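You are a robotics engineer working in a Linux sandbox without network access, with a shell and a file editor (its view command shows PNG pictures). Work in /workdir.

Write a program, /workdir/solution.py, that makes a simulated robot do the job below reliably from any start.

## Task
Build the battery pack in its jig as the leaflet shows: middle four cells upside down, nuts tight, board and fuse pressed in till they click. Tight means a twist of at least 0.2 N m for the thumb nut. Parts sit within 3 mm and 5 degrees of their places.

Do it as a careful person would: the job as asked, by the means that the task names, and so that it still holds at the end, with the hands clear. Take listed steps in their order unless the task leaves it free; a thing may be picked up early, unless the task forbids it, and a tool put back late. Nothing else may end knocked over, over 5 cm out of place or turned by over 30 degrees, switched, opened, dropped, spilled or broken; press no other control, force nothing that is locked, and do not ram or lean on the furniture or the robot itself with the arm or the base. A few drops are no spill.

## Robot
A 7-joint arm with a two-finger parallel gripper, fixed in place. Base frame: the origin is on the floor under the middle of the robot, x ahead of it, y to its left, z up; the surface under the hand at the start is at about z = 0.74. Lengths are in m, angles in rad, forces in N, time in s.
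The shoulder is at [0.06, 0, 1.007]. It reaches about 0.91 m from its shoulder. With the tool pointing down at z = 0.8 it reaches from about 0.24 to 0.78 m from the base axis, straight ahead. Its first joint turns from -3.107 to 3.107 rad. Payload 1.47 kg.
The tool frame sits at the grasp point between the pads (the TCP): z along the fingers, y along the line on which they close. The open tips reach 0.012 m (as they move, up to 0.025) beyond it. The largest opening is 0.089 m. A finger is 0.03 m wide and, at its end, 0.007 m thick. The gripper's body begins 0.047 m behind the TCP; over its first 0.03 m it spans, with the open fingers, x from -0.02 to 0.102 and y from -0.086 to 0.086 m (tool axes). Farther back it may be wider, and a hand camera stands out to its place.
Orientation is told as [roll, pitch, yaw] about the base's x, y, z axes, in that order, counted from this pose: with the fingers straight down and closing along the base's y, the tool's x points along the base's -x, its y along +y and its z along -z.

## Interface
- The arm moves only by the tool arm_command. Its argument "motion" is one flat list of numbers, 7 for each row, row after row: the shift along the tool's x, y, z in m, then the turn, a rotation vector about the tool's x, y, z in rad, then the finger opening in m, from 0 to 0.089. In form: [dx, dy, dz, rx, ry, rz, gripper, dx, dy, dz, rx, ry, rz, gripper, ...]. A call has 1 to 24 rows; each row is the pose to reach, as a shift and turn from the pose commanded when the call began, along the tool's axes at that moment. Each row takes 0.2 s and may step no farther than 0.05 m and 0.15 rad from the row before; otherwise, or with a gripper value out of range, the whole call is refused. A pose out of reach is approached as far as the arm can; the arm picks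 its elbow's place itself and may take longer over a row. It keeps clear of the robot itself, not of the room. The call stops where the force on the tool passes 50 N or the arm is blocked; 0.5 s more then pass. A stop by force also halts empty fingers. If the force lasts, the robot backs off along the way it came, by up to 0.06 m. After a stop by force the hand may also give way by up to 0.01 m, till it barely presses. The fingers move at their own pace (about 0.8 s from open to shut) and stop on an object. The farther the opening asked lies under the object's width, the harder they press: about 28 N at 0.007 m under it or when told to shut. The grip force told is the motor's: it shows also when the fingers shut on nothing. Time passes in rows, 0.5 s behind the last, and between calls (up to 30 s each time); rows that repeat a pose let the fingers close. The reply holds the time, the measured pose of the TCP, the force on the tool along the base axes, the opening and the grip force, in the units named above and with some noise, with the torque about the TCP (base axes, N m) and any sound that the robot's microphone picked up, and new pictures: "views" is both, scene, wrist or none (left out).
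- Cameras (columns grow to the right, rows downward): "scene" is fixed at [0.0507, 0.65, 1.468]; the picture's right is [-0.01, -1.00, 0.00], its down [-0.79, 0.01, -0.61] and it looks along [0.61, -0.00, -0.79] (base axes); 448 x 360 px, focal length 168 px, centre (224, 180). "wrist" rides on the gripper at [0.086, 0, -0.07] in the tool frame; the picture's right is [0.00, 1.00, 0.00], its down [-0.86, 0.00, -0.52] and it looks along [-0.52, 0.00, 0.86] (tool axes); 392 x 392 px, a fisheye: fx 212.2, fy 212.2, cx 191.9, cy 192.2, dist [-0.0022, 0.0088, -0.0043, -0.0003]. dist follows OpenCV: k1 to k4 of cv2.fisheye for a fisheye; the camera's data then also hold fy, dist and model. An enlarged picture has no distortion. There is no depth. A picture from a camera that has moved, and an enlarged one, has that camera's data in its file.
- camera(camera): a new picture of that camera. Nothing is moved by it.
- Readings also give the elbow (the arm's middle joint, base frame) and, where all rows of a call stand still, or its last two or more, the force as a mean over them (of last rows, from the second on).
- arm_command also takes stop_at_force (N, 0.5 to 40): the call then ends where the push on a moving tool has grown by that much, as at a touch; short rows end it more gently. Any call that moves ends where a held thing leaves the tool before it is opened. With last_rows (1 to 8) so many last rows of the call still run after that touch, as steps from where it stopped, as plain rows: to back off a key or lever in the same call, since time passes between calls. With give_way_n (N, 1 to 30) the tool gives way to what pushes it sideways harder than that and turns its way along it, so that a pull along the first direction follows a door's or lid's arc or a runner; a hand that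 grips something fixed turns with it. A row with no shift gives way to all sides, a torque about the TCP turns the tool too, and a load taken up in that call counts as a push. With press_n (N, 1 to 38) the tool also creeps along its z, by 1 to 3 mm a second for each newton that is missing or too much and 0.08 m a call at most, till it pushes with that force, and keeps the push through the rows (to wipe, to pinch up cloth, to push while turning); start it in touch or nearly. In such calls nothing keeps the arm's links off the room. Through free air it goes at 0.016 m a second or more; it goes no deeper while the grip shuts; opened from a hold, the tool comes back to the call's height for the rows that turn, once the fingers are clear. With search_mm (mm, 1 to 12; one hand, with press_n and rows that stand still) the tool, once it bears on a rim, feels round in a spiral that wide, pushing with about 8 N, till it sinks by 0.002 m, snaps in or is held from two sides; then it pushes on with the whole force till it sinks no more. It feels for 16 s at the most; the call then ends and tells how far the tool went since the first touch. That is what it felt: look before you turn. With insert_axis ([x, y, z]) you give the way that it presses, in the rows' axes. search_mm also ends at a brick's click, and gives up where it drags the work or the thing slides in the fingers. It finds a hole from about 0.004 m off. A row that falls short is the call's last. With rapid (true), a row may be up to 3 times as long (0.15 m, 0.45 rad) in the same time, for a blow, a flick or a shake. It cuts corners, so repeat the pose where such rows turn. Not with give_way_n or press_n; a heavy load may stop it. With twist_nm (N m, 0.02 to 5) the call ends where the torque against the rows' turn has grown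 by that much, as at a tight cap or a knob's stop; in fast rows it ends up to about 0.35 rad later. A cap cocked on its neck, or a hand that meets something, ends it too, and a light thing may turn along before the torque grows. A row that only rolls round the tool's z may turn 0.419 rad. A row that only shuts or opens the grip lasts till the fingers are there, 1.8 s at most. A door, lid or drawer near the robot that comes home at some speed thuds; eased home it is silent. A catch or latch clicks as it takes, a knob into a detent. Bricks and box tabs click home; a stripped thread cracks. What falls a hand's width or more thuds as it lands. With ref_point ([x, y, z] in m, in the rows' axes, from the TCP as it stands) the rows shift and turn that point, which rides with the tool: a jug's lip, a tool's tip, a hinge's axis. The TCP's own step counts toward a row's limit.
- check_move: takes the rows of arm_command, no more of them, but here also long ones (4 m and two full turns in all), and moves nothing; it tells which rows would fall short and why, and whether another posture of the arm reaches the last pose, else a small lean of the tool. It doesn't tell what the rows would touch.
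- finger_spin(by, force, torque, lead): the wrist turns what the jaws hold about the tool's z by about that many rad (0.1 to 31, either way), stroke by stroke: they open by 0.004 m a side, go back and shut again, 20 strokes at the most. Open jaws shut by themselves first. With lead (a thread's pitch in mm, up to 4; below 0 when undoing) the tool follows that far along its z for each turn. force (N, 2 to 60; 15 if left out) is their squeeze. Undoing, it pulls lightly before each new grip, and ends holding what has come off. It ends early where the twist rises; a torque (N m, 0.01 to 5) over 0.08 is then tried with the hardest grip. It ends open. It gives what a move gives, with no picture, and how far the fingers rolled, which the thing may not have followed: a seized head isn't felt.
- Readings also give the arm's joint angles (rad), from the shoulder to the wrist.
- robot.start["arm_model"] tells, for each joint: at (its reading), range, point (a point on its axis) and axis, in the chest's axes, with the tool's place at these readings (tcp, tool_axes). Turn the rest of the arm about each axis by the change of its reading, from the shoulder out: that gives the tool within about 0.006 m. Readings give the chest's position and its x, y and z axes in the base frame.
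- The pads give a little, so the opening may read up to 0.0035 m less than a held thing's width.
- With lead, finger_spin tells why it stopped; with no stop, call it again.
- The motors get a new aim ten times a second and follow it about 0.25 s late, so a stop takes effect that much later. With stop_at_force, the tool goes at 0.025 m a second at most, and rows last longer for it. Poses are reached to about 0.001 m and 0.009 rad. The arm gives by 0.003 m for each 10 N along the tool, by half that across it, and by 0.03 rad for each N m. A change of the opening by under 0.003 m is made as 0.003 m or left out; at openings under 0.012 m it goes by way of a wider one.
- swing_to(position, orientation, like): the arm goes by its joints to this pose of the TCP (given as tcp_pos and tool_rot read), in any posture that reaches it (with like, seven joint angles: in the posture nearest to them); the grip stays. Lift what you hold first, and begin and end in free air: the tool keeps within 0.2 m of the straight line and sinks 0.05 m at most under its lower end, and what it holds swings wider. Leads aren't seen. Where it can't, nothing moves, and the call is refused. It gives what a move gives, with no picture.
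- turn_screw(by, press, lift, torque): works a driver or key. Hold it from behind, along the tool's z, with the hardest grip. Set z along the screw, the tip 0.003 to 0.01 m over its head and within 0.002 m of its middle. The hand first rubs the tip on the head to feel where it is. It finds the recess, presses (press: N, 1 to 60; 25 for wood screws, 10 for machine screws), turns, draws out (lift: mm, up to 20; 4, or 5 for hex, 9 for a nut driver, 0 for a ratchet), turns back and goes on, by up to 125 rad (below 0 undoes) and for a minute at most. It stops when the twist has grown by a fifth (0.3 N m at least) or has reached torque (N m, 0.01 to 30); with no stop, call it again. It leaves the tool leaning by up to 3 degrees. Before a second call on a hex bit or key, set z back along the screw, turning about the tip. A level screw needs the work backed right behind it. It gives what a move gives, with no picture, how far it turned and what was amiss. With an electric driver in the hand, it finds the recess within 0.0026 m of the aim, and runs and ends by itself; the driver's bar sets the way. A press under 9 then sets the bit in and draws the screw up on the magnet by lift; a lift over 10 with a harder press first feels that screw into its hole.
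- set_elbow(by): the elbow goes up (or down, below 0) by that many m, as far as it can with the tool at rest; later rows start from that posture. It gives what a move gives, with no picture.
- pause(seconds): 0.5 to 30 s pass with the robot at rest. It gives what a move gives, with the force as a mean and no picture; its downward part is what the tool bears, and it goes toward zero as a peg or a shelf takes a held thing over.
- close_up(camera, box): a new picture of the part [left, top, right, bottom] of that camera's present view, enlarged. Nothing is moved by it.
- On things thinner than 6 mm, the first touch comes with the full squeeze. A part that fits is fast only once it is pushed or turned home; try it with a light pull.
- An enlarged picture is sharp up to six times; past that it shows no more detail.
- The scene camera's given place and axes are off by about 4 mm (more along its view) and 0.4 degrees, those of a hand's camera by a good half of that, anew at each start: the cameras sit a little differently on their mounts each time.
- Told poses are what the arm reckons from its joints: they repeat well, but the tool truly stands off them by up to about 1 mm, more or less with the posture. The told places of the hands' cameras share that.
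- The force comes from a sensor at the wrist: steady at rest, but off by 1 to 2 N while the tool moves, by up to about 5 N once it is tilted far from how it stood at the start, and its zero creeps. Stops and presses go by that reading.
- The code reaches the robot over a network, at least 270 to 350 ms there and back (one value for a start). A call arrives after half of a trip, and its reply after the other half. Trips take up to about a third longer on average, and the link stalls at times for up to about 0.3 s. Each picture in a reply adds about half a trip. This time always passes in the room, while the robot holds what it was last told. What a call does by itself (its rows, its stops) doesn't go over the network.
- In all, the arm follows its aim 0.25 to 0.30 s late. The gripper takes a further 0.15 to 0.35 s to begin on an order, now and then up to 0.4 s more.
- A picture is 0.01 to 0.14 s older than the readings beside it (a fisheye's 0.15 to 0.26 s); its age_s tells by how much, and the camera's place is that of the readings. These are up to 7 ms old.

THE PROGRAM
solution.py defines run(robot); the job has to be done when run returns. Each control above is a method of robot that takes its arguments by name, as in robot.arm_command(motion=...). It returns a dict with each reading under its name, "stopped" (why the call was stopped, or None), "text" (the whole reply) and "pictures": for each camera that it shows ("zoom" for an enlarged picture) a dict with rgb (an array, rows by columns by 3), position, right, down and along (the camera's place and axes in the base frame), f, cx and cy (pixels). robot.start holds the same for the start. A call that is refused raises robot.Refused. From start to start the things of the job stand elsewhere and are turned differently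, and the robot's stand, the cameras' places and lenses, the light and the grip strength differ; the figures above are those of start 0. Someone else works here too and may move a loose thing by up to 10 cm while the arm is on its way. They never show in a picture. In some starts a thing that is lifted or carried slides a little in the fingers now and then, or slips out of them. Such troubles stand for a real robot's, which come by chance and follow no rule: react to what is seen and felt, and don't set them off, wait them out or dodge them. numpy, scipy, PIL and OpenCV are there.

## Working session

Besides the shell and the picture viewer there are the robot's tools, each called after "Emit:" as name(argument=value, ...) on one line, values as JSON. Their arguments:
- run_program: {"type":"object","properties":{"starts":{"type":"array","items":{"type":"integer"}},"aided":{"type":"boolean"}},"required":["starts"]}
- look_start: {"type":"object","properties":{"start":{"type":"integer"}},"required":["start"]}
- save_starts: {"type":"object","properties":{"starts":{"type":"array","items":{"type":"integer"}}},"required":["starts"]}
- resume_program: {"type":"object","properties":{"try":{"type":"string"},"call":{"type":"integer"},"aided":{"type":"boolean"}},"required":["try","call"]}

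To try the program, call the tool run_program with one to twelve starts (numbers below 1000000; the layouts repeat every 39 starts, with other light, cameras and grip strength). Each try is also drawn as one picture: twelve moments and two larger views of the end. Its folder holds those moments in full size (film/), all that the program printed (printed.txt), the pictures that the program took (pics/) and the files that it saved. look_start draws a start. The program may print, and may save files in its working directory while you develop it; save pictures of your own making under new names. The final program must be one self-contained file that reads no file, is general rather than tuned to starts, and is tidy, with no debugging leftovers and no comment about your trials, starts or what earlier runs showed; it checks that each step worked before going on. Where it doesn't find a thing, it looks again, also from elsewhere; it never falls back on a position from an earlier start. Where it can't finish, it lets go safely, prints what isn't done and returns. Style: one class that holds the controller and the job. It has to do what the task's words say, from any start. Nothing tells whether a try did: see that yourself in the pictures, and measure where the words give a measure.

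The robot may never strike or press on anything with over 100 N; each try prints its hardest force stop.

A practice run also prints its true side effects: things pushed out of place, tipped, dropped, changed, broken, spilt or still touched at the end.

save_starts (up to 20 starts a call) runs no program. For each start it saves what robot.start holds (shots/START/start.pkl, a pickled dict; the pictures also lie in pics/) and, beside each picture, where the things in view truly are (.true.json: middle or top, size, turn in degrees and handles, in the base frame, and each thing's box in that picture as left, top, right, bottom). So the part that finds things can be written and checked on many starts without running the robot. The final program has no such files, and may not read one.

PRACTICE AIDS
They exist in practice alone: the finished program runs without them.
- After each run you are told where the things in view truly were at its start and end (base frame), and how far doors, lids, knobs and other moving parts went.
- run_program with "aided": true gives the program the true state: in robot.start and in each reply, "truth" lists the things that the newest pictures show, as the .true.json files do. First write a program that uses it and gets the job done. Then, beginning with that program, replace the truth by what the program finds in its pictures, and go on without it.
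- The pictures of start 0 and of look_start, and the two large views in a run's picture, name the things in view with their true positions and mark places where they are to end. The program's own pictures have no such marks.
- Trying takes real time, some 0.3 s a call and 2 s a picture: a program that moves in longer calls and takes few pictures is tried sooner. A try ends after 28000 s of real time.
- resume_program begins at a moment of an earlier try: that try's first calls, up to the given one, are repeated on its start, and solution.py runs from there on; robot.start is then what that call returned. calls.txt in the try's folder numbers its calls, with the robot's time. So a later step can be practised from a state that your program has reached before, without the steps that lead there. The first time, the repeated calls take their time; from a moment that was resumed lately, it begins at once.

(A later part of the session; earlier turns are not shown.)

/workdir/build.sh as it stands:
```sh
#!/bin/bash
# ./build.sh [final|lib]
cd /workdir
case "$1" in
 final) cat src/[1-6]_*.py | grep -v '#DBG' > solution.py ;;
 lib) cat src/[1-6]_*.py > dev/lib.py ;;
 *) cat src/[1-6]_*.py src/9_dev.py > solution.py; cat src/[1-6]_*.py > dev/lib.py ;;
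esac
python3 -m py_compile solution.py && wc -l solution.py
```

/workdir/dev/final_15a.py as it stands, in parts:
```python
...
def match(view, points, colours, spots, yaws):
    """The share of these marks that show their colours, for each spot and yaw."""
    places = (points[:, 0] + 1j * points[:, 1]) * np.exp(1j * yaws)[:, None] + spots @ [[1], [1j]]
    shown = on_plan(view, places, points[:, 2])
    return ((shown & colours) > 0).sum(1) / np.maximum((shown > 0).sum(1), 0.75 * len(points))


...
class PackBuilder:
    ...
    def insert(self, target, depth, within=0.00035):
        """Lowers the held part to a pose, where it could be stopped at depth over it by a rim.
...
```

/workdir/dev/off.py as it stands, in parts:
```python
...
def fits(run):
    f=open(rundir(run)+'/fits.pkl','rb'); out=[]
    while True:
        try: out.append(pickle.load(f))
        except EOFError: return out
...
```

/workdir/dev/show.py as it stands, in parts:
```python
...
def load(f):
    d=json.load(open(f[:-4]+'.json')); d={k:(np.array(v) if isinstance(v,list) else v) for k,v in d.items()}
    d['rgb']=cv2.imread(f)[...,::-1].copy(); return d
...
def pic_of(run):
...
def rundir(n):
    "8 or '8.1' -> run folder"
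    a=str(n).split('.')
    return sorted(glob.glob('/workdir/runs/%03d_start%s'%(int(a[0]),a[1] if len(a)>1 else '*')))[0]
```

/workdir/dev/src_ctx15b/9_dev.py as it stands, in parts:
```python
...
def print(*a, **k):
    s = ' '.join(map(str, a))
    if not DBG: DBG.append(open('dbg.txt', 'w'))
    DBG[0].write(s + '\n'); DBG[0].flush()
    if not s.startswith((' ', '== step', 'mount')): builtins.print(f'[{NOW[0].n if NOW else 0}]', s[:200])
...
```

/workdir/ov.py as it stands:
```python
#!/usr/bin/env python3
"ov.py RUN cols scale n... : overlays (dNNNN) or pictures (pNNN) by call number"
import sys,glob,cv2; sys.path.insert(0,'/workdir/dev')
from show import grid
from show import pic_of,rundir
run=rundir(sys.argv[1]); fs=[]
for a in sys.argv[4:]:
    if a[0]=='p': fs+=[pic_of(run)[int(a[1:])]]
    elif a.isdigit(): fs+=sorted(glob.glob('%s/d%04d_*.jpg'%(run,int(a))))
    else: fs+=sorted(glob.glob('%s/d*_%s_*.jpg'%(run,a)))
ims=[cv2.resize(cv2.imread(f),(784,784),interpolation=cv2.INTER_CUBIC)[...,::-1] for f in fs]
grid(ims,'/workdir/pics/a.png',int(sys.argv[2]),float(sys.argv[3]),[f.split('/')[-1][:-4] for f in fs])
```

View /workdir/runs/062_start30/film.png

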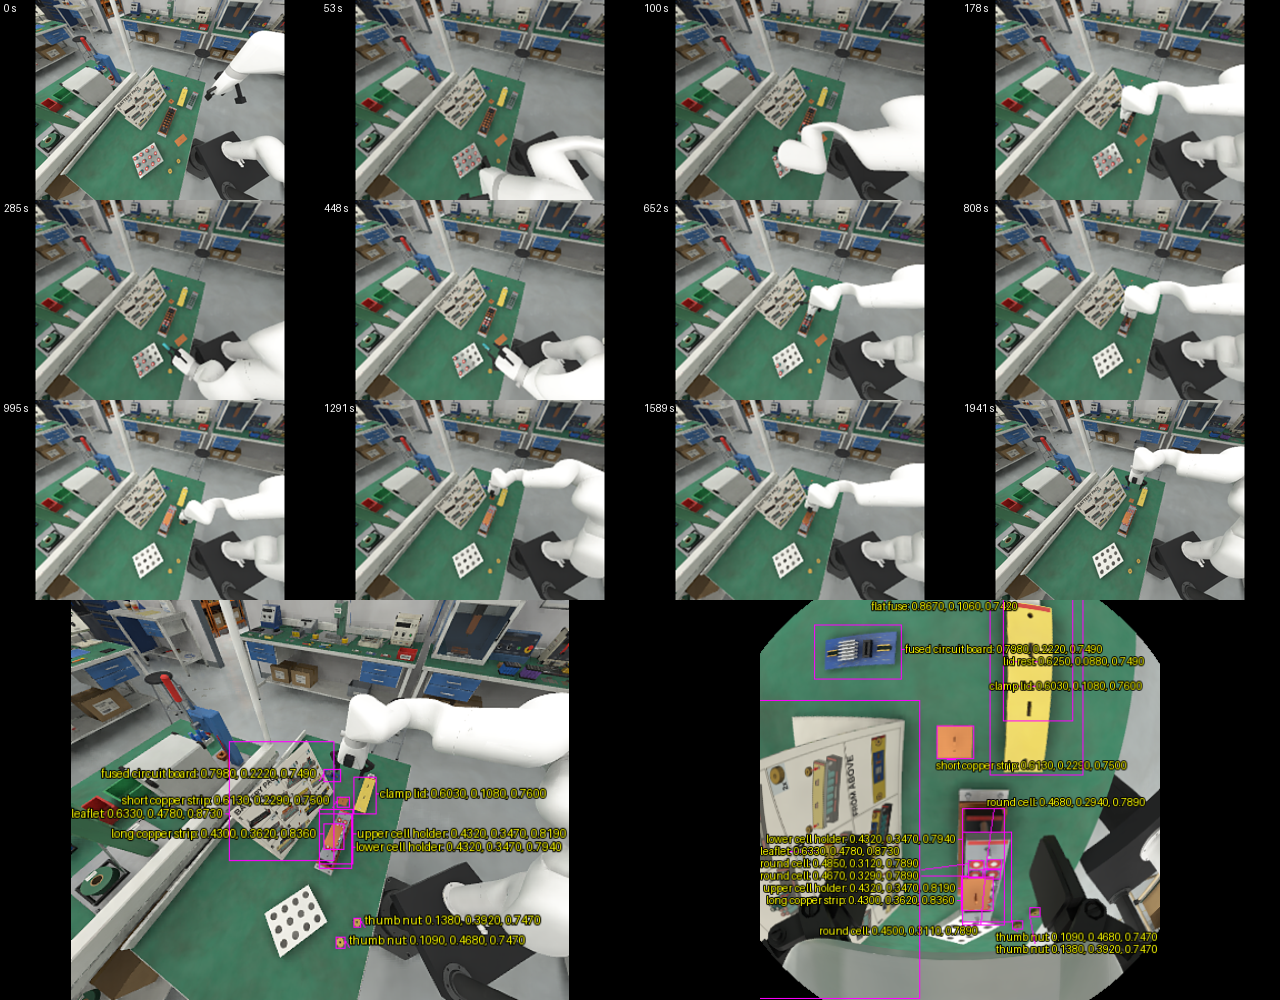

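```bash
cd /workdir && cat > dev/plist.py <<'EOF'
import sys; sys.path.insert(0,'/workdir/dev')
from show import *
run=rundir(sys.argv[1]); d=pic_of(run); t={int(l.split()[0]):l.split()[1] for l in open(run+'/calls.txt')}
for n in sorted(d):
    if int(sys.argv[2])<=n<=int(sys.argv[3]):
        p=json.load(open(d[n][:-4]+'.json')); print(n,t.get(n),d[n].split('/')[-1][-8:-4],np.round(p['position'],3),end=' | ')
EOF
python3 dev/plist.py 62.30 380 560
```

```text
380 738.7 zoom [0.541 0.336 0.982] | 383 742.8 rist [0.592 0.059 0.959] | 385 745.0 zoom [0.592 0.059 0.959] | 390 752.6 rist [ 0.593 -0.038  0.894] | 392 754.9 zoom [ 0.593 -0.038  0.894] | 401 771.1 zoom [0.493 0.284 0.946] | 408 782.9 zoom [0.492 0.285 0.968] | 412 788.5 rist [0.273 0.227 0.902] | 414 790.7 zoom [0.273 0.227 0.903] | 423 811.0 zoom [0.353 0.424 0.939] | 426 814.5 zoom [0.361 0.416 0.937] | 433 824.7 zoom [0.361 0.415 0.987] | 436 829.6 rist [0.669 0.263 0.919] | 438 831.7 zoom [0.669 0.263 0.919] | 447 849.8 zoom [0.517 0.26  0.955] | 532 962.2 zoom [0.516 0.261 0.993] | 535 966.3 rist [0.422 0.179 0.918] | 537 968.5 zoom [0.422 0.18  0.918] | 544 981.7 rist [0.422 0.18  0.988] | 547 986.1 rist [0.431 0.168 0.902] | 549 988.4 zoom [0.431 0.168 0.903] | 558 1005.2 zoom [0.527 0.25  0.939] | 
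```

```bash
cd /workdir && ./ov.py 62.30 3 0.55 p414 p423 p426 p433 p447 p532 && sed -n 412,440p runs/062_start30/calls.txt | tr '\n' ';'
```

```text
412 788.5 s camera;413 790.4 s pause;414 790.7 s close_up;415 792.6 s arm_command;416 797.5 s arm_command;417 799.0 s arm_command;418 800.8 s arm_command;419 802.4 s arm_command;420 807.9 s swing_to;421 809.3 s arm_command;422 810.7 s pause;423 811.0 s close_up;424 812.7 s arm_command;425 814.1 s pause;426 814.5 s close_up;427 816.7 s arm_command;428 818.9 s arm_command;429 820.6 s arm_command;430 821.8 s arm_command;431 823.1 s arm_command;432 824.4 s pause;433 824.7 s close_up;434 827.8 s swing_to;435 829.3 s arm_command;436 829.6 s camera;437 831.4 s pause;438 831.7 s close_up;439 833.7 s arm_command;440 838.8 s arm_command;
```

View /workdir/pics/a.png

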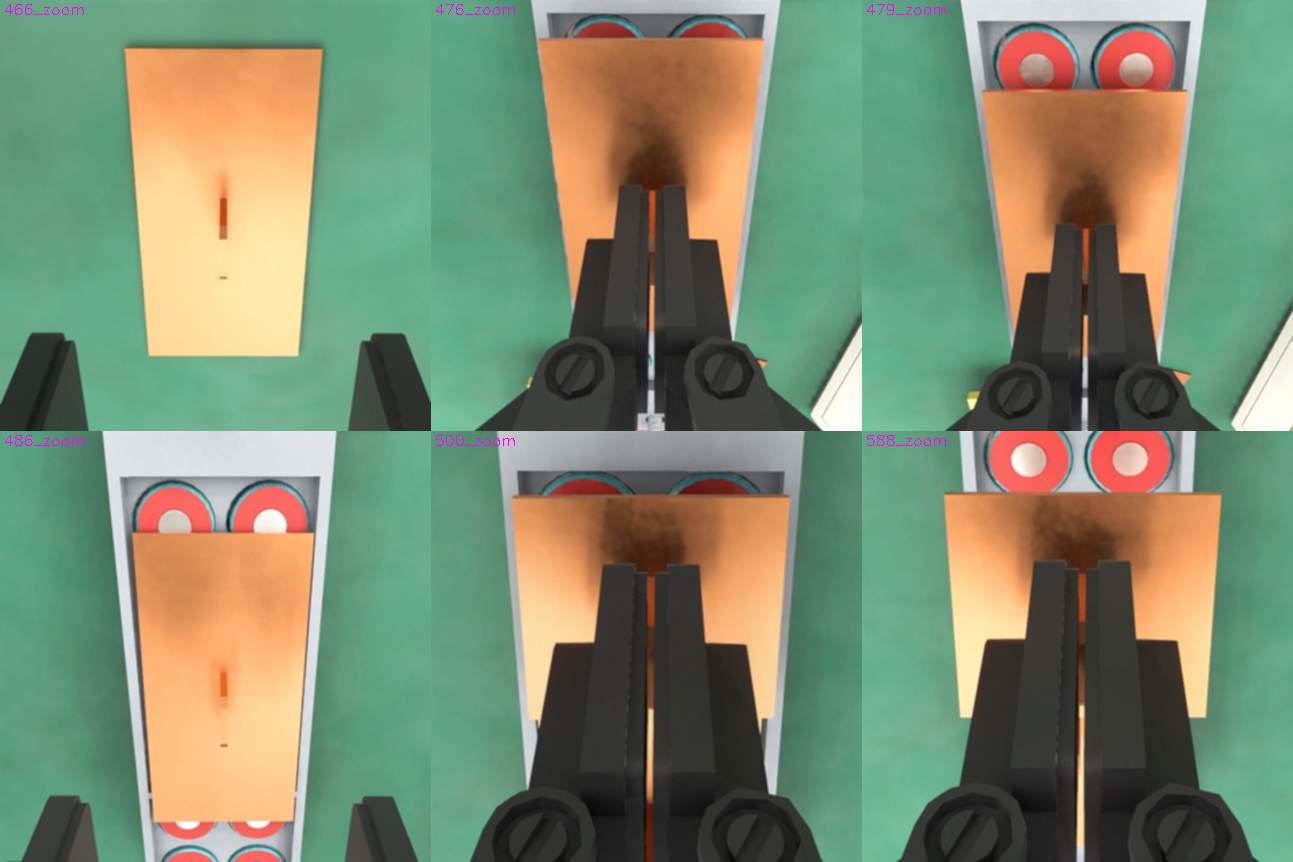

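```bash
cd /workdir && ./build.sh lib >/dev/null; cat > dev/shares.py <<'EOF'
import sys,glob,re,collections,numpy as np
D=collections.defaultdict(list)
for r in sys.argv[1:]:
  for f in glob.glob('/workdir/runs/%s_start*/fits.txt'%r):
    for l in open(f):
        m=re.match(r'\s*\[(\d+)\] (\w+) (.*?) share ([\d.]+)',l)
        D[m[2],m[3]].append(float(m[4]))
for k in sorted(D):
    v=np.sort(D[k]); print(k,len(v),'low',v[:6],'pct',np.percentile(v,[10,50]).round(2))
EOF
python3 dev/shares.py 060 061; grep -h "hold.*strip" runs/06[01]_start*/fits.txt | awk '{print}' | sort -k7 -n | head -14 | cut -c1-170; for s in 211 34 37; do echo; echo == $s; python3 dev/plist.py 62.$s 420 640 | tr '|' '\n' | awk '{printf "%s:%s ", $1,$3}'; done
```

```text
('hold', 'cell') 292 low [0.63 0.65 0.65 0.65 0.65 0.66] pct [0.68 0.8 ]
('hold', 'circuit board') 28 low [0.66 0.68 0.69 0.69 0.71 0.72] pct [0.69 0.81]
('hold', 'clamp lid') 24 low [0.79 0.91 0.92 0.92 0.92 0.95] pct [0.92 0.98]
('hold', 'fuse') 58 low [0.64 0.67 0.67 0.67 0.67 0.67] pct [0.67 0.83]
('hold', 'long copper strip') 29 low [0.83 0.84 0.86 0.86 0.86 0.86] pct [0.86 0.89]
('hold', 'lying cell') 107 low [0.62 0.63 0.63 0.64 0.66 0.67] pct [0.68 0.77]
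('hold', 'short copper strip') 31 low [0.64 0.67 0.69 0.72 0.72 0.75] pct [0.72 0.81]
('hold', 'thumb nut') 48 low [0.81 0.83 0.83 0.86 0.86 0.88] pct [0.87 0.93]
('hold', 'tumbled fuse') 47 low [0. 0. 0. 0. 0. 0.] pct [0. 0.]
('hold', 'upper cell holder') 34 low [0.65 0.66 0.69 0.75 0.84 0.85] pct [0.78 0.88]
('jig', 'jig') 24 low [0.7  0.75 0.78 0.8  0.82 0.82] pct [0.79 0.87]
('measure', 'cell') 294 low [0.66 0.66 0.66 0.66 0.67 0.67] pct [0.72 0.79]
('measure', 'circuit board') 61 low [0.73 0.78 0.85 0.86 0.9  0.9 ] pct [0.9 1. ]
('measure', 'clamp lid') 48 low [0.85 0.86 0.86 0.88 0.88 0.91] pct [0.9  0.99]
('measure', 'fuse') 40 low [1. 1. 1. 1. 1. 1.] pct [1. 1.]
('measure', 'long copper strip') 32 low [0.24 0.71 0.71 0.81 0.85 0.97] pct [0.81 1.  ]
('measure', 'lying cell') 108 low [0.07 0.07 0.73 0.75 0.77 0.79] pct [0.82 0.92]
('measure', 'short copper strip') 48 low [0.74 0.74 0.74 0.76 0.77 0.82] pct [0.8 1. ]
('measure', 'thumb nut') 114 low [0.81 0.88 0.9  0.9  0.9  0.9 ] pct [0.9  0.99]
('measure', 'upper cell holder') 69 low [0.07 0.11 0.71 0.71 0.72 0.76] pct [0.79 0.94]
('sits', 'cell') 192 low [0.72 0.73 0.74 0.75 0.75 0.75] pct [0.77 0.83]
('sits', 'circuit board') 46 low [0.76 1.   1.   1.   1.   1.  ] pct [1. 1.]
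('sits', 'clamp lid') 23 low [0.93 0.93 0.94 0.94 0.95 0.95] pct [0.94 0.96]
('sits', 'fuse') 44 low [0.65 0.7  0.75 0.75 0.75 0.75] pct [0.75 0.75]
('sits', 'long copper strip') 23 low [0.85 0.94 0.99 1.   1.   1.  ] pct [0.99 1.  ]
('sits', 'lying cell') 96 low [0.82 0.85 0.87 0.87 0.87 0.87] pct [0.88 0.91]
('sits', 'short copper strip') 23 low [0.72 0.74 0.74 0.91 0.93 0.93] pct [0.77 1.  ]
('sits', 'thumb nut') 69 low [0.81 0.81 0.83 0.83 0.83 0.83] pct [0.83 0.9 ]
('sits', 'upper cell holder') 24 low [0.94 0.94 0.95 0.97 0.97 0.97] pct [0.96 0.98]
('socket', 'fuse socket') 22 low [0.96 0.96 0.96 0.96 0.96 0.96] pct [0.96 0.96]
  [473] hold short copper strip share 0.64 change [ 0.2 -0.1 -0.3] [ 0. -0. -0.] at [0.5036 0.3455 0.8461] | vs short copper [ 0.6 -0.5  0.1] tilt 0
  [43] hold short copper strip share 0.67 change [ 0.4  0.  -0.1] [-0.  0. -0.] at [0.5463 0.3242 0.8102] | vs short copper [-0.7  0.2  0.2] tilt 0
  [486] hold short copper strip share 0.69 change [-0.1  0.2 -0.4] [-0.  0.  0.] at [ 0.599  -0.2602  0.8457] | vs short copper [0.  0.8 0.7] tilt 0
  [467] hold short copper strip share 0.72 change [-0.  -0.1 -0.3] [ 0. -0.  0.] at [0.4672 0.3096 0.8464] | vs short copper [ 0.2 -0.4  0.4] tilt 1
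  [528] hold short copper strip share 0.72 change [ 0.1  0.1 -0.3] [-0.  0.  0.] at [0.4673 0.3101 0.846 ] | vs short copper [-0.7  0.1 -0. ] tilt 0
  [488] hold short copper strip share 0.75 change [-0.  -0.2 -0.3] [ 0.  -0.  -0.1] at [0.4325 0.3463 0.8452] | vs short copper [0.5 0.3 0.2] tilt 1
  [444] hold short copper strip share 0.76 change [-0.2 -0.1 -0.3] [0.  0.1 0. ] at [0.1805 0.4993 0.8107] | vs short copper [-0.5  0.3  0.7] tilt 0
  [457] hold short copper strip share 0.78 change [0.5 0.2 0. ] [-0. -0.  0.] at [0.3953 0.381  0.8455] | vs short copper [-0.7  0.  -0.5] tilt 1
  [463] hold short copper strip share 0.78 change [ 0.2  0.  -0.3] [-0. -0. -0.] at [0.5385 0.3811 0.8463] | vs short copper [0.5 0.1 0.3] tilt 0
  [502] hold short copper strip share 0.78 change [-0.1  0.1 -0.7] [-0.  0.  0.] at [0.4663 0.3102 0.8462] | vs short copper [-0.7  0.2  0.2] tilt 0
  [548] hold short copper strip share 0.78 change [ 0.  -0.   3.6] [0.4 0.2 0. ] at [0.4663 0.382  0.8429] | vs short copper [-0.7  0.   0.9] tilt 1
  [551] hold short copper strip share 0.78 change [-0.1  0.   0.1] [ 0. -0.  0.] at [0.4662 0.382  0.8456] | vs short copper [-0.8 -0.   0.6] tilt 1
  [682] hold short copper strip share 0.78 change [-0.3 -0.1  3. ] [ 0.5  0.5 -0.1] at [0.4683 0.312  0.8441] | vs short copper [ 0.3 -0.   1.1] tilt 0
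  [444] hold short copper strip share 0.81 change [-0.2 -0.1 -0.2] [ 0.   0.  -0.1] at [0.5734 0.3466 0.8455] | vs short copper [-0.6 -0.4 -0.5] tilt 0

== 211
422:zoom 425:rist 427:zoom 432:rist 434:zoom 443:zoom 450:zoom 453:rist 455:zoom 464:zoom 471:zoom 474:rist 476:zoom 485:zoom 488:zoom 493:zoom 498:zoom 501:rist 503:zoom 508:rist 510:zoom 517:rist 519:zoom 526:rist 528:zoom 534:zoom 536:rist 538:zoom 545:rist 547:zoom 552:rist 554:zoom 561:rist 563:zoom 570:rist 574:rist 576:zoom 580:rist 582:zoom 584:rist 586:zoom 590:rist 592:zoom 599:rist 601:zoom 610:rist 612:zoom 621:zoom 629:zoom 632:rist 634:zoom 637:rist 639:zoom : 
== 34
424:zoom 427:rist 429:zoom 438:zoom 441:zoom 446:zoom 451:zoom 454:rist 456:zoom 463:rist 465:zoom 472:rist 476:rist 478:zoom 482:rist 484:zoom 493:zoom 501:zoom 504:rist 506:zoom 511:rist 513:zoom 522:zoom 529:zoom 532:rist 534:zoom 537:rist 539:zoom 548:zoom 562:zoom 565:rist 567:zoom 569:rist 571:zoom 580:zoom 590:zoom 598:zoom 601:rist 603:zoom 605:rist 607:zoom 620:rist 622:zoom 626:rist 628:zoom 636:rist 638:zoom : 
== 37
422:zoom 425:rist 427:zoom 436:zoom 443:zoom 446:rist 448:zoom 457:zoom 464:zoom 467:rist 469:zoom 473:zoom 478:zoom 483:zoom 496:rist 498:zoom 505:rist 509:rist 511:zoom 516:rist 518:zoom 527:zoom 535:zoom 539:rist 541:zoom 550:zoom 557:zoom 560:rist 562:zoom 571:zoom 574:zoom 580:zoom 586:zoom 588:rist 590:zoom 597:rist 599:zoom 604:rist 606:zoom 613:rist 615:zoom 621:zoom 624:rist 626:zoom 633:rist 635:zoom : 
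```

```bash
cd /workdir && ./ov.py 62.211 4 0.4 p476 p485 p488 p493 p498 p503 p510 p519 && cp pics/a.png pics/b.png && ./ov.py 62.37 4 0.4 p562 p571 p574 p580 p586 p590 p599 p606 && python3 -c "
import cv2,numpy as np
cv2.imwrite('/workdir/pics/a.png',np.vstack([cv2.imread('/workdir/pics/b.png'),cv2.imread('/workdir/pics/a.png')]))"; python3 dev/plist.py 62.211 476 520; echo; python3 dev/plist.py 62.37 562 606
```

```text
476 884.0 zoom [0.364 0.339 0.902] | 485 902.2 zoom [0.528 0.322 0.939] | 488 905.2 zoom [0.535 0.314 0.933] | 493 910.9 zoom [0.52  0.33  0.929] | 498 917.2 zoom [0.521 0.328 0.971] | 501 921.0 rist [0.378 0.302 0.888] | 503 923.3 zoom [0.378 0.303 0.888] | 508 931.6 rist [0.416 0.202 0.894] | 510 933.7 zoom [0.416 0.202 0.894] | 517 945.8 rist [0.639 0.234 0.893] | 519 947.9 zoom [0.64  0.234 0.893] | 
562 1070.3 zoom [0.406 0.262 0.902] | 571 1088.7 zoom [0.529 0.25  0.938] | 574 1091.9 zoom [0.515 0.264 0.931] | 580 1099.1 zoom [0.525 0.257 0.926] | 586 1106.9 zoom [0.522 0.26  0.971] | 588 1110.0 rist [0.557 0.367 0.886] | 590 1112.6 zoom [0.557 0.367 0.886] | 597 1125.1 rist [0.381 0.223 0.886] | 599 1127.6 zoom [0.381 0.223 0.886] | 604 1136.3 rist [0.428 0.144 0.886] | 606 1138.6 zoom [0.428 0.144 0.886] | 
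```

View /workdir/pics/a.png

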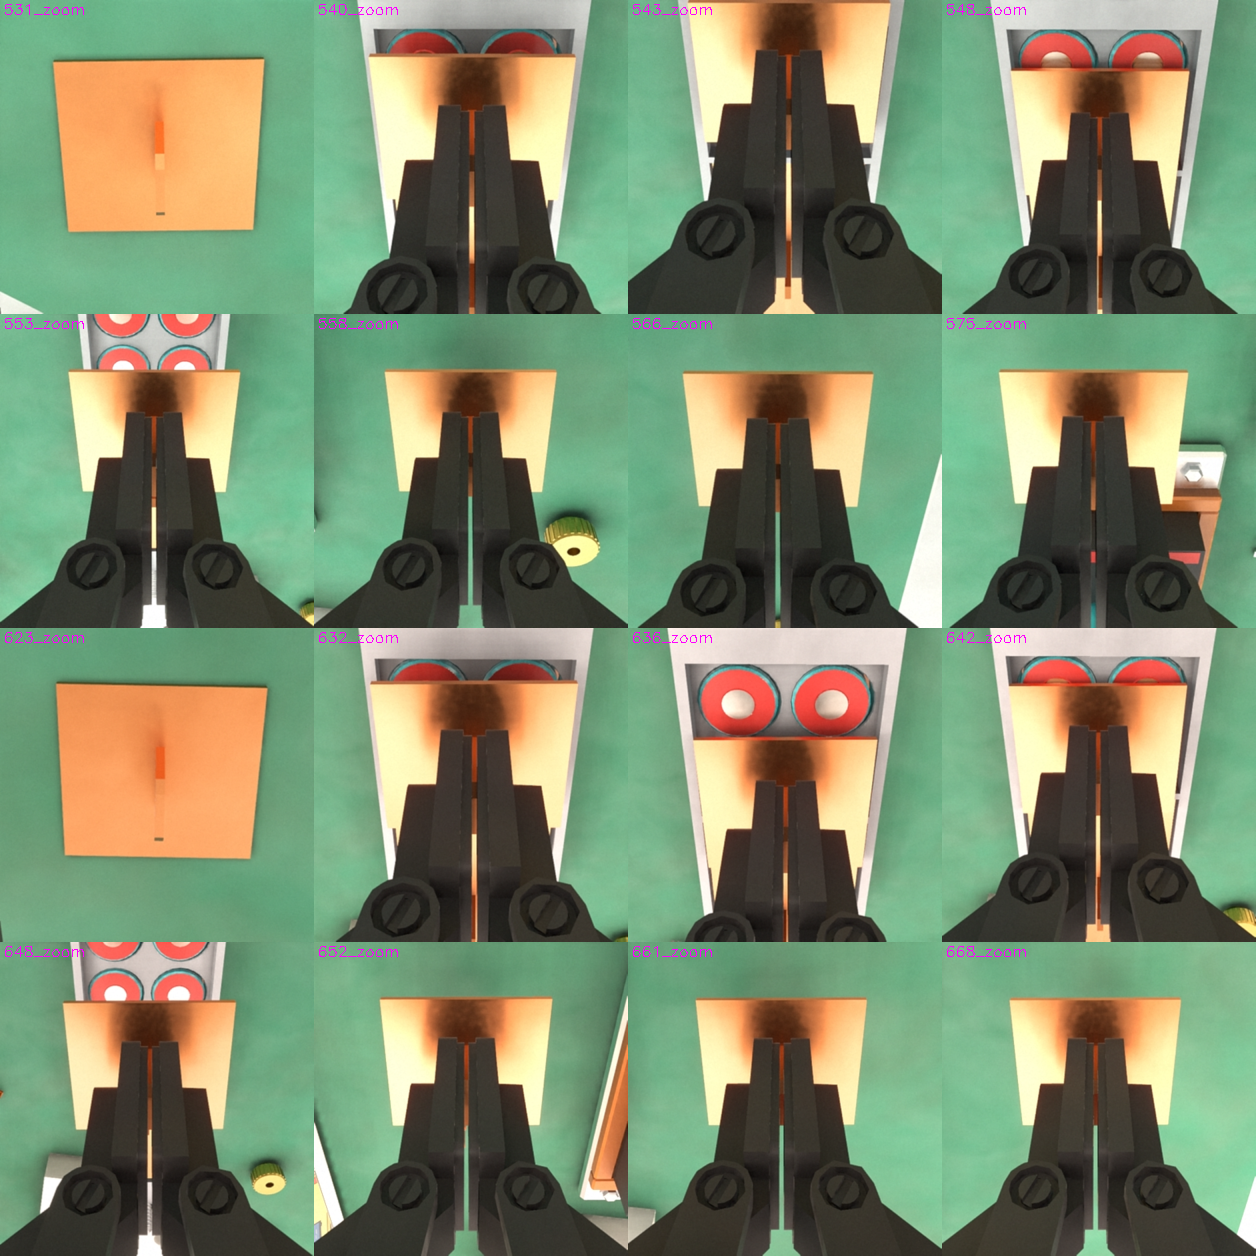

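```bash
cd /workdir; wc -l src/*; cat src/5_see.py
```

```text
   242 src/1_geom.py
   307 src/2_parts.py
   381 src/3_vision.py
   330 src/4_arm.py
   360 src/5_see.py
   679 src/6_job.py
   132 src/9_dev.py
  2431 total

    # ------------------------------------------------------------ looking

    def view_of(self, picture):
        """A view of a new picture. From here on the tool's place is reckoned from the camera's."""
        self.rebias(self.bias + (camera_pose(picture) @ inv(self.mount) - self.tool)[:3, 3])
        view = make_view(picture, camera_pose(picture) @ self.mount_error)
        view.blockers = [(None, self.tool, hand_solids(self.gap))]
        view.blockers += [(thing, thing.pose, thing.part.solids) for thing in self.things]
        return view

    def close_up(self, points):
        """An enlarged view of the place of these points, taken once the arm has come to rest."""
        self.call("pause", seconds=0.5)
        pixels = project(make_view(self.lens, self.tool @ self.mount @ self.mount_error), points)
        size = len(self.lens["rgb"])
        half = np.clip(np.ptp(pixels, axis=0).max() / 2 + 10, size / 12, size / 2 - 30)
        middle = np.clip((pixels.min(0) + pixels.max(0)) / 2, half, size - half)
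        reply = self.robot.close_up(camera="wrist", box=[int(v) for v in (*middle - half, *middle + half)])
        return self.view_of(reply["pictures"]["zoom"])

    def viewpoint(self, target, heading, tilt, distance):
        """The tool's pose at which the camera looks at a point from this far."""
        tool = tool_pose(0, 0, 0, heading, tilt)
        return pose(*(target - apply(tool @ self.mount, [0, 0, distance]))) @ tool

    def viewpoints(self, target, distance):
        """The free poses from which the camera looks down at a point, the handiest first."""
        tools = [self.viewpoint(target, heading_of(self.aim) + turn, tilt, distance)
                 for tilt in (15, 0, 30, 45, 60) for turn in sorted(wrap(turns(12)), key=abs)]
        tools = [tool for tool in tools if self.reaches(tool) and self.is_clear([tool], 0.015)]
        if not tools:
            raise RuntimeError("a thing lies where it can't be looked at")
        return tools

    def covered(self, view):
        """The pixels that show the hand, its load or the fisheye's rim."""
        size = len(view.image)
        steps = np.arange(1.5, size, 4)
        pixels = np.stack(np.meshgrid(steps, steps), -1)
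        near = [entry for entry in view.blockers if not entry[0] or entry[0] is self.held]
        mask = hidden(near, view.camera[:3, 3], apply(view.camera, 0.5 * rays(view, pixels)))
        mask |= norm(pixels - view.centre, axis=-1) > view.f[0]
        mask = cv2.resize(mask.astype(np.uint8), (size, size), interpolation=cv2.INTER_NEAREST)
        return cv2.dilate(mask, np.ones((7, 7), np.uint8)) > 0

    def look(self):
        """Takes a picture and brings the map up to date with it."""
        view = self.view_of(self.robot.camera(camera="wrist")["pictures"]["wrist"])
        view.plan = plan_of(view, self.covered(view))
        seen = np.argwhere(view.plan[::2, ::2] == MAT) * 2 * MM - PLAN_REACH + view.camera[:2, 3]
        self.mat[self.on_map(seen)] = True
        view.blockers = [entry for entry in view.blockers if not entry[0] or not self.is_loose(entry[0])]
        for part in SOUGHT:
            if part is not JIG or not self.jig:
                self.update(view, part)
                view.blockers += [(thing, thing.pose, part.solids) for thing in self.loose(part)]
        return view

    def is_loose(self, thing):
        return not thing.in_pack and thing is not self.held

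    def loose(self, part):
        return [thing for thing in self.things if thing.part.name == part.name and self.is_loose(thing)]

    def add(self, part, T, score=1.0):
        self.things.append(SimpleNamespace(part=part, pose=T, score=score, eyes=[], doubts=0, in_pack=False))
        return self.things[-1]

    def forget(self, thing):
        self.things = [other for other in self.things if other is not thing]

    def update(self, view, part):
        """Moves, adds and drops the map's things of one kind by what a view shows."""
        found = []
        for score, T in candidates(view, part, TABLE + 0.018 * (part is LID), 0.45):
            T = self.grounded(view, part, T)
            anchors = apply(T, part.marks[0][0]) + [0, 0, 0.002]
            if (in_sight(view, anchors) & steep(view, anchors, 1.4)).mean() > 0.6 and not self.clashes(part, T):
                found.append((score, T))
        eye, size = view.camera[:3, 3], np.ptp(part.corners, axis=0)[:2].max()
        top = part.corners.mean(0) + [0, 0, 0.035 * (part is CELL)]
        for thing in self.loose(part):
            place = apply(thing.pose, top)
            level = [on_sight(view, T, top, place[2]) if thing.score > 1 else T for _, T in found]
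            away = [norm(apply(T, top) - place) for T in level]
            if away and min(away) < max(0.012, 0.15 * size):
                score, T = found.pop(int(np.argmin(away)))
                thing.eyes = thing.eyes * int(min(away) < max(0.006, 0.05 * size)) + [eye]
                if score > part.sure and (score > thing.score or min(away) > 0.0035):
                    thing.part, thing.score = part, score
                    thing.pose = self.refined(view, thing, T)
            elif part not in FIXED and (self.in_plain_sight(view, thing) or self.clashes(part, thing.pose)):
                self.forget(thing)
                self.trace_('gone', thing)  #DBG
        for score, T in found:
            if score > part.sure:
                thing = self.add(part, T, score)
                thing.pose, thing.eyes = self.refined(view, thing, T), [eye]
                self.trace_('new', thing)  #DBG
        for thing in sorted(self.loose(part), key=lambda thing: (thing.doubts, -thing.score))[1:]:
            if part in FIXED or (part in SINGLE and thing.score < 0.9):
                self.forget(thing)
        for lid in self.loose(LID) if part is LID else ():
            rest = (self.loose(REST) or [self.add(REST, lid.pose)])[0]
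            rest.pose = lid.pose if apart(rest.pose, lid.pose) < 0.015 else rest.pose

    def clashes(self, part, T):
        """Whether a part at this pose would stand inside a big thing that stays put, or is a piece of another.

        A leaflet that turns its back on the robot is the table's edge.
        """
        if part is LEAFLET:
            return apply(inv(T), self.arm.points[0])[1] > 0
        if part in FIXED or part is LID:
            return False
        if part is TUMBLED and any(norm(apply(thing.pose, points)[:, :2] - T[:2, 3], axis=1).min() < 0.023
                                   for thing in self.things for points, colours in thing.part.marks[:1]
                                   if colours & (RED | ORANGE) and thing.part is not TUMBLED):
            return True
        points = apply(T, part.skin)
        inside = [distance_to(solid, apply(inv(thing.pose), points)) < 0 for thing in self.things
                  if thing.part in FIXED and (thing.part, part) != (TRAY, CELL) for solid in thing.part.solids]
        return np.any(inside, 0).mean() > 0.15

    def refined(self, view, thing, T):
        return fit([view], thing, T, ON_SURFACE, 0.005)[0] if len(thing.part.skin) > 100 else T

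    def in_plain_sight(self, view, thing):
        points = apply(thing.pose, np.vstack([points for points, _ in thing.part.marks]))
        shown = on_plan(view, points[:, 0] + 1j * points[:, 1], points[:, 2]) > 0
        return (in_sight(view, points + [0, 0, 0.002], thing) & steep(view, points, 1.0) & shown).mean() > 0.95

    def grounded(self, view, part, T):
        """A pose at a thing's usual height, moved along the line of sight onto what it lies on."""
        mark = part.marks[0][0].mean(0)
        if part is LID and any(distance_to(REST.solids[0], apply(inv(rest.pose), [T[:3, 3]])) > 0.015
                               for rest in self.loose(REST)):
            return on_sight(view, T, mark, TABLE + mark[2])
        if part in FIXED or part is LID:
            return T
        for carrier in [thing for kind in CARRIERS + (TRAY, REST) if kind is not part for thing in self.loose(kind)]:
            middle, half, _ = carrier.part.solids[0]
            lift = 0.004 if (carrier.part, part) == (TRAY, CELL) else carrier.pose[2, 3] + middle[2] + half[2] - TABLE
            on_top = on_sight(view, T, mark, apply(T, mark)[2] + lift)
            if (np.abs(apply(inv(carrier.pose) @ on_top, mark) - middle)[:2] < half[:2]).all():
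                return on_top
        return T

    def measure(self, thing):
        """Measures a loose thing in a close-up. Tells whether it is what the map takes it for."""
        part, T = thing.part, thing.pose
        view, guesses = self.close_up(apply(T, part.corners)), [T]
        if part is SHORT_STRIP:
            guesses.append(T @ CROSSWISE)
        if part is LYING_CELL:
            guesses = [way @ pose(z=along) for way, along in product((T, T @ UPSIDE_DOWN), (0, 0.01, -0.01))]
            bands = [shows(view, apply(guess, BAND), DARK) for guess in guesses]
            guesses = [guess for guess, band in zip(guesses, bands) if band > max(bands) - 0.3]
        if part is CELL:
            guesses += [on_sight(view, T, [0, 0, 0.07], TABLE + 0.07 + height) for height in (0, 0.004, 0.022)]
        if part is LID:
            guesses = [on_sight(view, T, point, TABLE + height)
                       for point, height in product(grid((0, -112, 112), [0], [0]), (0.018, 0))]
        if part.name == NUT.name:
            guesses = nut_guesses(view, T)
        T, share = max((best_fit(view, thing, guesses, ON_SURFACE, reach) for reach in (0.003, 0.007)),
                       key=lambda result: result[1])
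        if share < 0.7:
            tilted, more = fit([view], thing, T, ANYHOW)
            T, share = (tilted, more) if more > share + 0.15 else (T, share)
        self.debug('measure', view, thing, T, share)  #DBG
        if share > 0.5:
            thing.pose, thing.score = T, 2.0
            if part.name == NUT.name:
                thing.part = min((NUT, NUT_ON_EDGE, NUT_ON_HEAD), key=lambda way: abs(way.rest[2, 2] - T[2, 2]))
        return share > 0.5

    def views_round(self, point, distance, take_view):
        """Takes views of a point from three sides, as far apart as they can be with the point in sight."""
        self.spread(OPEN)
        others = [(thing, thing.pose, thing.part.solids) for thing in self.things
                  if away_from(thing, point[None]) > 0.003]
        tools, views = self.viewpoints(point, distance), []
        tools = [tool for tool in tools if not hidden(others, (tool @ self.mount)[:3, 3], point[None])[0]] or tools
        for _ in range(3):
            away = [min((apart(tool @ self.mount, view.camera) for view in views), default=0) for tool in tools]
            self.travel(tools[np.argmax(away)])
            views.append(take_view())
        return views

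    def is_missing(self, part):
        """Whether fewer of a part than the pack takes are on the map for certain."""
        names = [part.name] + [CELL.name] * (part is LYING_CELL) + [TUMBLED.name] * (part is FUSE)
        count = sum(thing.part.name in names and is_certain(thing) for thing in self.things)
        return count < {LYING_CELL.name: len(POCKETS), NUT.name: len(STUDS)}.get(part.name, 1)

    def find_perched(self, part, near):
        """Looks round a point for a part that has come to lie on or against something; gives it if there is one."""
        views, middle = self.views_round(np.r_[near[:2], TABLE + 0.04], 0.26, self.look), part.corners.mean(0)
        if not self.is_missing(part):
            return None
        if part is LYING_CELL:
            return self.find_stray_cell(views, near)
        fits = [fit(views, SimpleNamespace(part=part), T, PERCHED, 0.005) for T in perches(views, part, near)]
        self.dump(views, part, near, fits)  #DBG
        for T, share in sorted(fits, key=lambda result: -result[1]):
            if share > 0.65 and apply(T - part.rest, middle)[2] > TABLE + 0.006 and not self.clashes(part, T):
                return self.replace(self.loose(part), part, T)
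        return None

    def find_stray_cell(self, views, near):
        """A cell, at any slope, that these views of a point show and that isn't on the map, if there is one."""
        middle, guesses = CELL.corners.mean(0), stray_cells(views, near)
        if guesses:
            views = views + self.views_round(apply(guesses[0], middle), 0.22, self.look)
        fits = fit_cells(views, stray_cells(views, near) + perches(views, LYING_CELL, near))
        self.dump(views, LYING_CELL, near, fits)  #DBG
        for T, share in sorted(fits, key=lambda result: -result[1]):
            free = all(away_from(thing, apply(T, [middle])) > 0 for thing in self.things if is_certain(thing))
            if share > 0.52 and free and stray_teal(views, apply(T, grid([0], [0], range(14, 63, 6)))).mean() > 0:
                T = T @ pose(yaw=np.arctan2(-T[2, 1], -T[2, 0]))
                return self.replace(self.loose(CELL) + self.loose(LYING_CELL), CELL if T[2, 2] > 0.9 else LYING_CELL, T)
        return None

    def replace(self, things, part, T):
        """Puts a part on the map instead of those of these things that are about where it is."""
        for thing in things:
            if norm(apply(T - thing.pose, part.corners.mean(0))) < 0.023:
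                self.forget(thing)
        return self.add(part, T, 2.0)

    def measure_tumbled(self, fuse):
        """Looks at a fuse from three sides and notes it as tumbled, with x towards its face and z up.

        Gives its body's axes in that frame; None if it isn't the fuse.
        """
        middle = apply(fuse.pose, fuse.part.corners.mean(0))
        views = self.views_round(middle, 0.19, lambda: self.close_up(middle + grid((-25, 25), (-25, 25), [0])))
        T, miss = min((fit_block(views, FUSE_BODY, colours, middle) for colours in (ORANGE, ORANGE | YELLOW)),
                      key=lambda result: result[1])
        print('   tumbled', self.robot.n, T[:3].round(3).tolist(), miss)  #DBG
        if miss > MM:
            fuse.doubts += 1
            return None
        self.things = [thing for thing in self.things if thing.part not in (FUSE, TUMBLED)] + [fuse]
        fuse.part, fuse.pose = TUMBLED, pose(*T[:3, 3], np.arctan2(T[1, 0], T[0, 0]))
        return (inv(fuse.pose) @ T)[:3, :3].T

    def check_hold(self, view=None):
        """Looks at the held thing and corrects where it is taken to sit in the fingers."""
        view = view or self.close_up(apply(self.held.pose, self.held.part.corners))
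        pinch = self.tool @ pose(z=tip_of(self.gap) - 0.006)
        slacks = ([0.0005, 0.0003, 0.0005, 0.003, 0.006, 0.004], [0.003, 0.0005, 0.004, 0.03, 0.1, 0.01])
        part, held = self.held.part, self.held.pose
        T, share = fit([view], self.held, held, slacks[0], 0.002, pinch)
        guesses = [raised(pinch @ pitch(turn) @ inv(pinch) @ held, -slide)
                   for slide, turn in product((0, 0.005), (0, 8, -8))]
        if part.symmetry:
            guesses += [held @ pose(along) for along in np.arange(part.corners[0, 0], part.corners[-1, 0], 0.006)]
        if share < 0.65:
            slipped, more = max((fit([view], self.held, guess, slacks[1], 0.004, pinch) for guess in guesses),
                                key=lambda result: result[1])
            T, share = (slipped, more) if more > share + 0.15 else (T, share)
        self.debug('hold', view, self.held, T, share, pinch)  #DBG
        self.held.pose, self.grasp = T, SimpleNamespace(tool=inv(T) @ self.tool, width=self.grasp.width)
        return share > (0.5 if part.symmetry else 0.35)

    def find_socket(self, seat):
        """Measures the held fuse and its socket in one close-up. Gives the fuse's seat as it shows there."""
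        view = self.close_up(np.vstack([apply(self.held.pose, FUSE.corners), apply(seat, SOCKET.corners)]))
        if not self.check_hold(view):
            raise RuntimeError("the fuse doesn't sit in the fingers as it should")
        view.blockers = [entry for entry in view.blockers if not entry[0] or entry[0] is self.held]
        socket, guesses = SimpleNamespace(part=SOCKET, pose=seat), [raised(seat, way * MM) for way in (0, 0.8, -0.8)]
        T, share = best_fit(view, socket, guesses, [0.0008] * 3 + [0.001, 0.001, 0.003], 0.0012)
        self.debug('socket', view, socket, T, share, seat)  #DBG
        return T if share > 0.6 else seat

    def sits(self, thing, target):
        """Measures a thing in the pack in a close-up. Tells whether it is at its place."""
        view = self.close_up(apply(target, thing.part.corners))
        T, share = fit([view], thing, target, IN_PLACE, 0.002)
        best = max(share + 0.2, 0.6)
        for slack, reach in ((LEANING, 0.004), (ANYHOW, 0.006)):
            if share < 0.55:
                askew, more = fit([view], thing, target, slack, reach)
                T, share = (askew, more) if more > best else (T, share)
        T = T if share >= 0.55 else target
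        self.debug('sits', view, thing, T, share)  #DBG
        thing.pose, thing.score, way, turn = T, share, 0.0027, 4.5
        if thing.part in (CELL, LYING_CELL):
            top, way, turn = T if T[2, 2] > 0 else T @ UPSIDE_DOWN, 0.004, 6
            if (shows(view, apply(top, circle(6.8, 70, 16)), RED) > 0.25) != (T[2, 2] > 0):
                return False
        return (share > SEEN and norm(apply(T - target, thing.part.corners.mean(0))) < way
                and angle_between(T, target) < np.radians(turn))

    def sits_as_seen_from_above(self, thing, target):
        self.travel(self.viewpoints(apply(target, thing.part.corners.mean(0)), 0.22)[0])
        return self.sits(thing, target)

    def is_seated(self, thing, target):
        return self.sits(thing, target) or self.sits_as_seen_from_above(thing, target)

    def survey(self, wide=False):
        """Looks over the table from a fan of places; wide, also from others, near and far."""
        out = self.jig.pose[:2, 3] - self.arm.points[0, :2]
        fan = [(turn, 0.52, 1.02, 20) for turn in (40, 20, 0, -20, -40)]
        if wide:
            fan = [(turn, radius, 0.98, tilt) for radius, tilt, turns_ in (
                (0.56, 20, range(-60, 61, 20)), (0.34, 0, range(70, -71, -28))) for turn in turns_]
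        if wrap(self.joints[0] - np.arctan2(out[1], out[0])) < 0:
            fan.reverse()
        for turn, radius, height, tilt in fan:
            self.look_from(np.arctan2(out[1], out[0]) + np.radians(turn), radius, height, tilt)

    def look_from(self, azimuth, radius, height, tilt):
        """Looks outwards and down from a place that is told from the shoulder, if the hand gets there."""
        place = self.arm.points[0, :2] + radius * np.array([np.cos(azimuth), np.sin(azimuth)])
        tool = tool_pose(*place, height, azimuth, tilt)
        if self.reaches(tool) and self.is_clear([tool], 0.025):
            with suppress(RuntimeError):
                self.travel(tool)
            self.look()

    def find_jig(self):
        """Looks for the jig, first where the mat shows, then farther and farther round."""
        self.look()
        shoulder, searched = self.arm.points[0, :2], False
        for turn, radius in zip((0, -20, 20, 0, -15, 15, -45, 45, -80, 80), [0.44] * 3 + [0.55] * 3 + [0.44] * 4):
            known = [thing.pose[:2, 3] for thing in self.loose(JIG)] or np.argwhere(self.mat) * MAP_STEP - MAP_REACH
            out = (np.mean(known, 0) if len(known) else self.tool[:2, 3]) - shoulder
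            azimuth = np.arctan2(out[1], out[0]) + np.radians(turn if searched or not self.loose(JIG) else 0)
            searched = bool(self.loose(JIG))
            self.look_from(azimuth, radius, 1.05, 26)
            if self.loose(JIG) and self.loose(LEAFLET):
                return
        if not self.loose(JIG):
            raise RuntimeError("the jig isn't to be seen")

    def calibrate(self):
        """Measures the jig from several sides, and with it how the camera sits on its mount."""
        jig = self.loose(JIG)[0]
        middle, views, mounts = apply(jig.pose, [0, 0, 0.03]), [], []
        out = middle[:2] - self.arm.points[0, :2]
        self.mount_error = np.eye(4)
        for turn, tilt in ((-2.7, 0), (-1.6, 0), (0, 30), (0, -12), (1.6, 0), (2.7, 0)):
            tool = self.viewpoint(middle, np.arctan2(out[1], out[0]) + turn, tilt, 0.25)
            if self.reaches(tool) and self.is_clear([tool], 0.02):
                self.travel(tool)
                views.append(self.close_up(apply(jig.pose, grid((-112, 112), (-28, 28), [26]))))
                mounts.append(untwist(inv(pose(*-self.bias) @ self.tool @ self.mount) @ views[-1].camera))
        T, error, share = fit_mount(views, jig)
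        for view in views[2:3]: self.debug('jig', view, jig, T, share)  #DBG
        if len(views) < 3 or share < 0.6:
            raise RuntimeError("the jig couldn't be measured")
        self.things = [thing for thing in self.things if thing.part in FIXED and thing.part is not REST]
        self.mount = self.mount @ twist(np.mean(mounts, 0))
        self.jig, self.mount_error, jig.pose, jig.in_pack = jig, error, T, True
```

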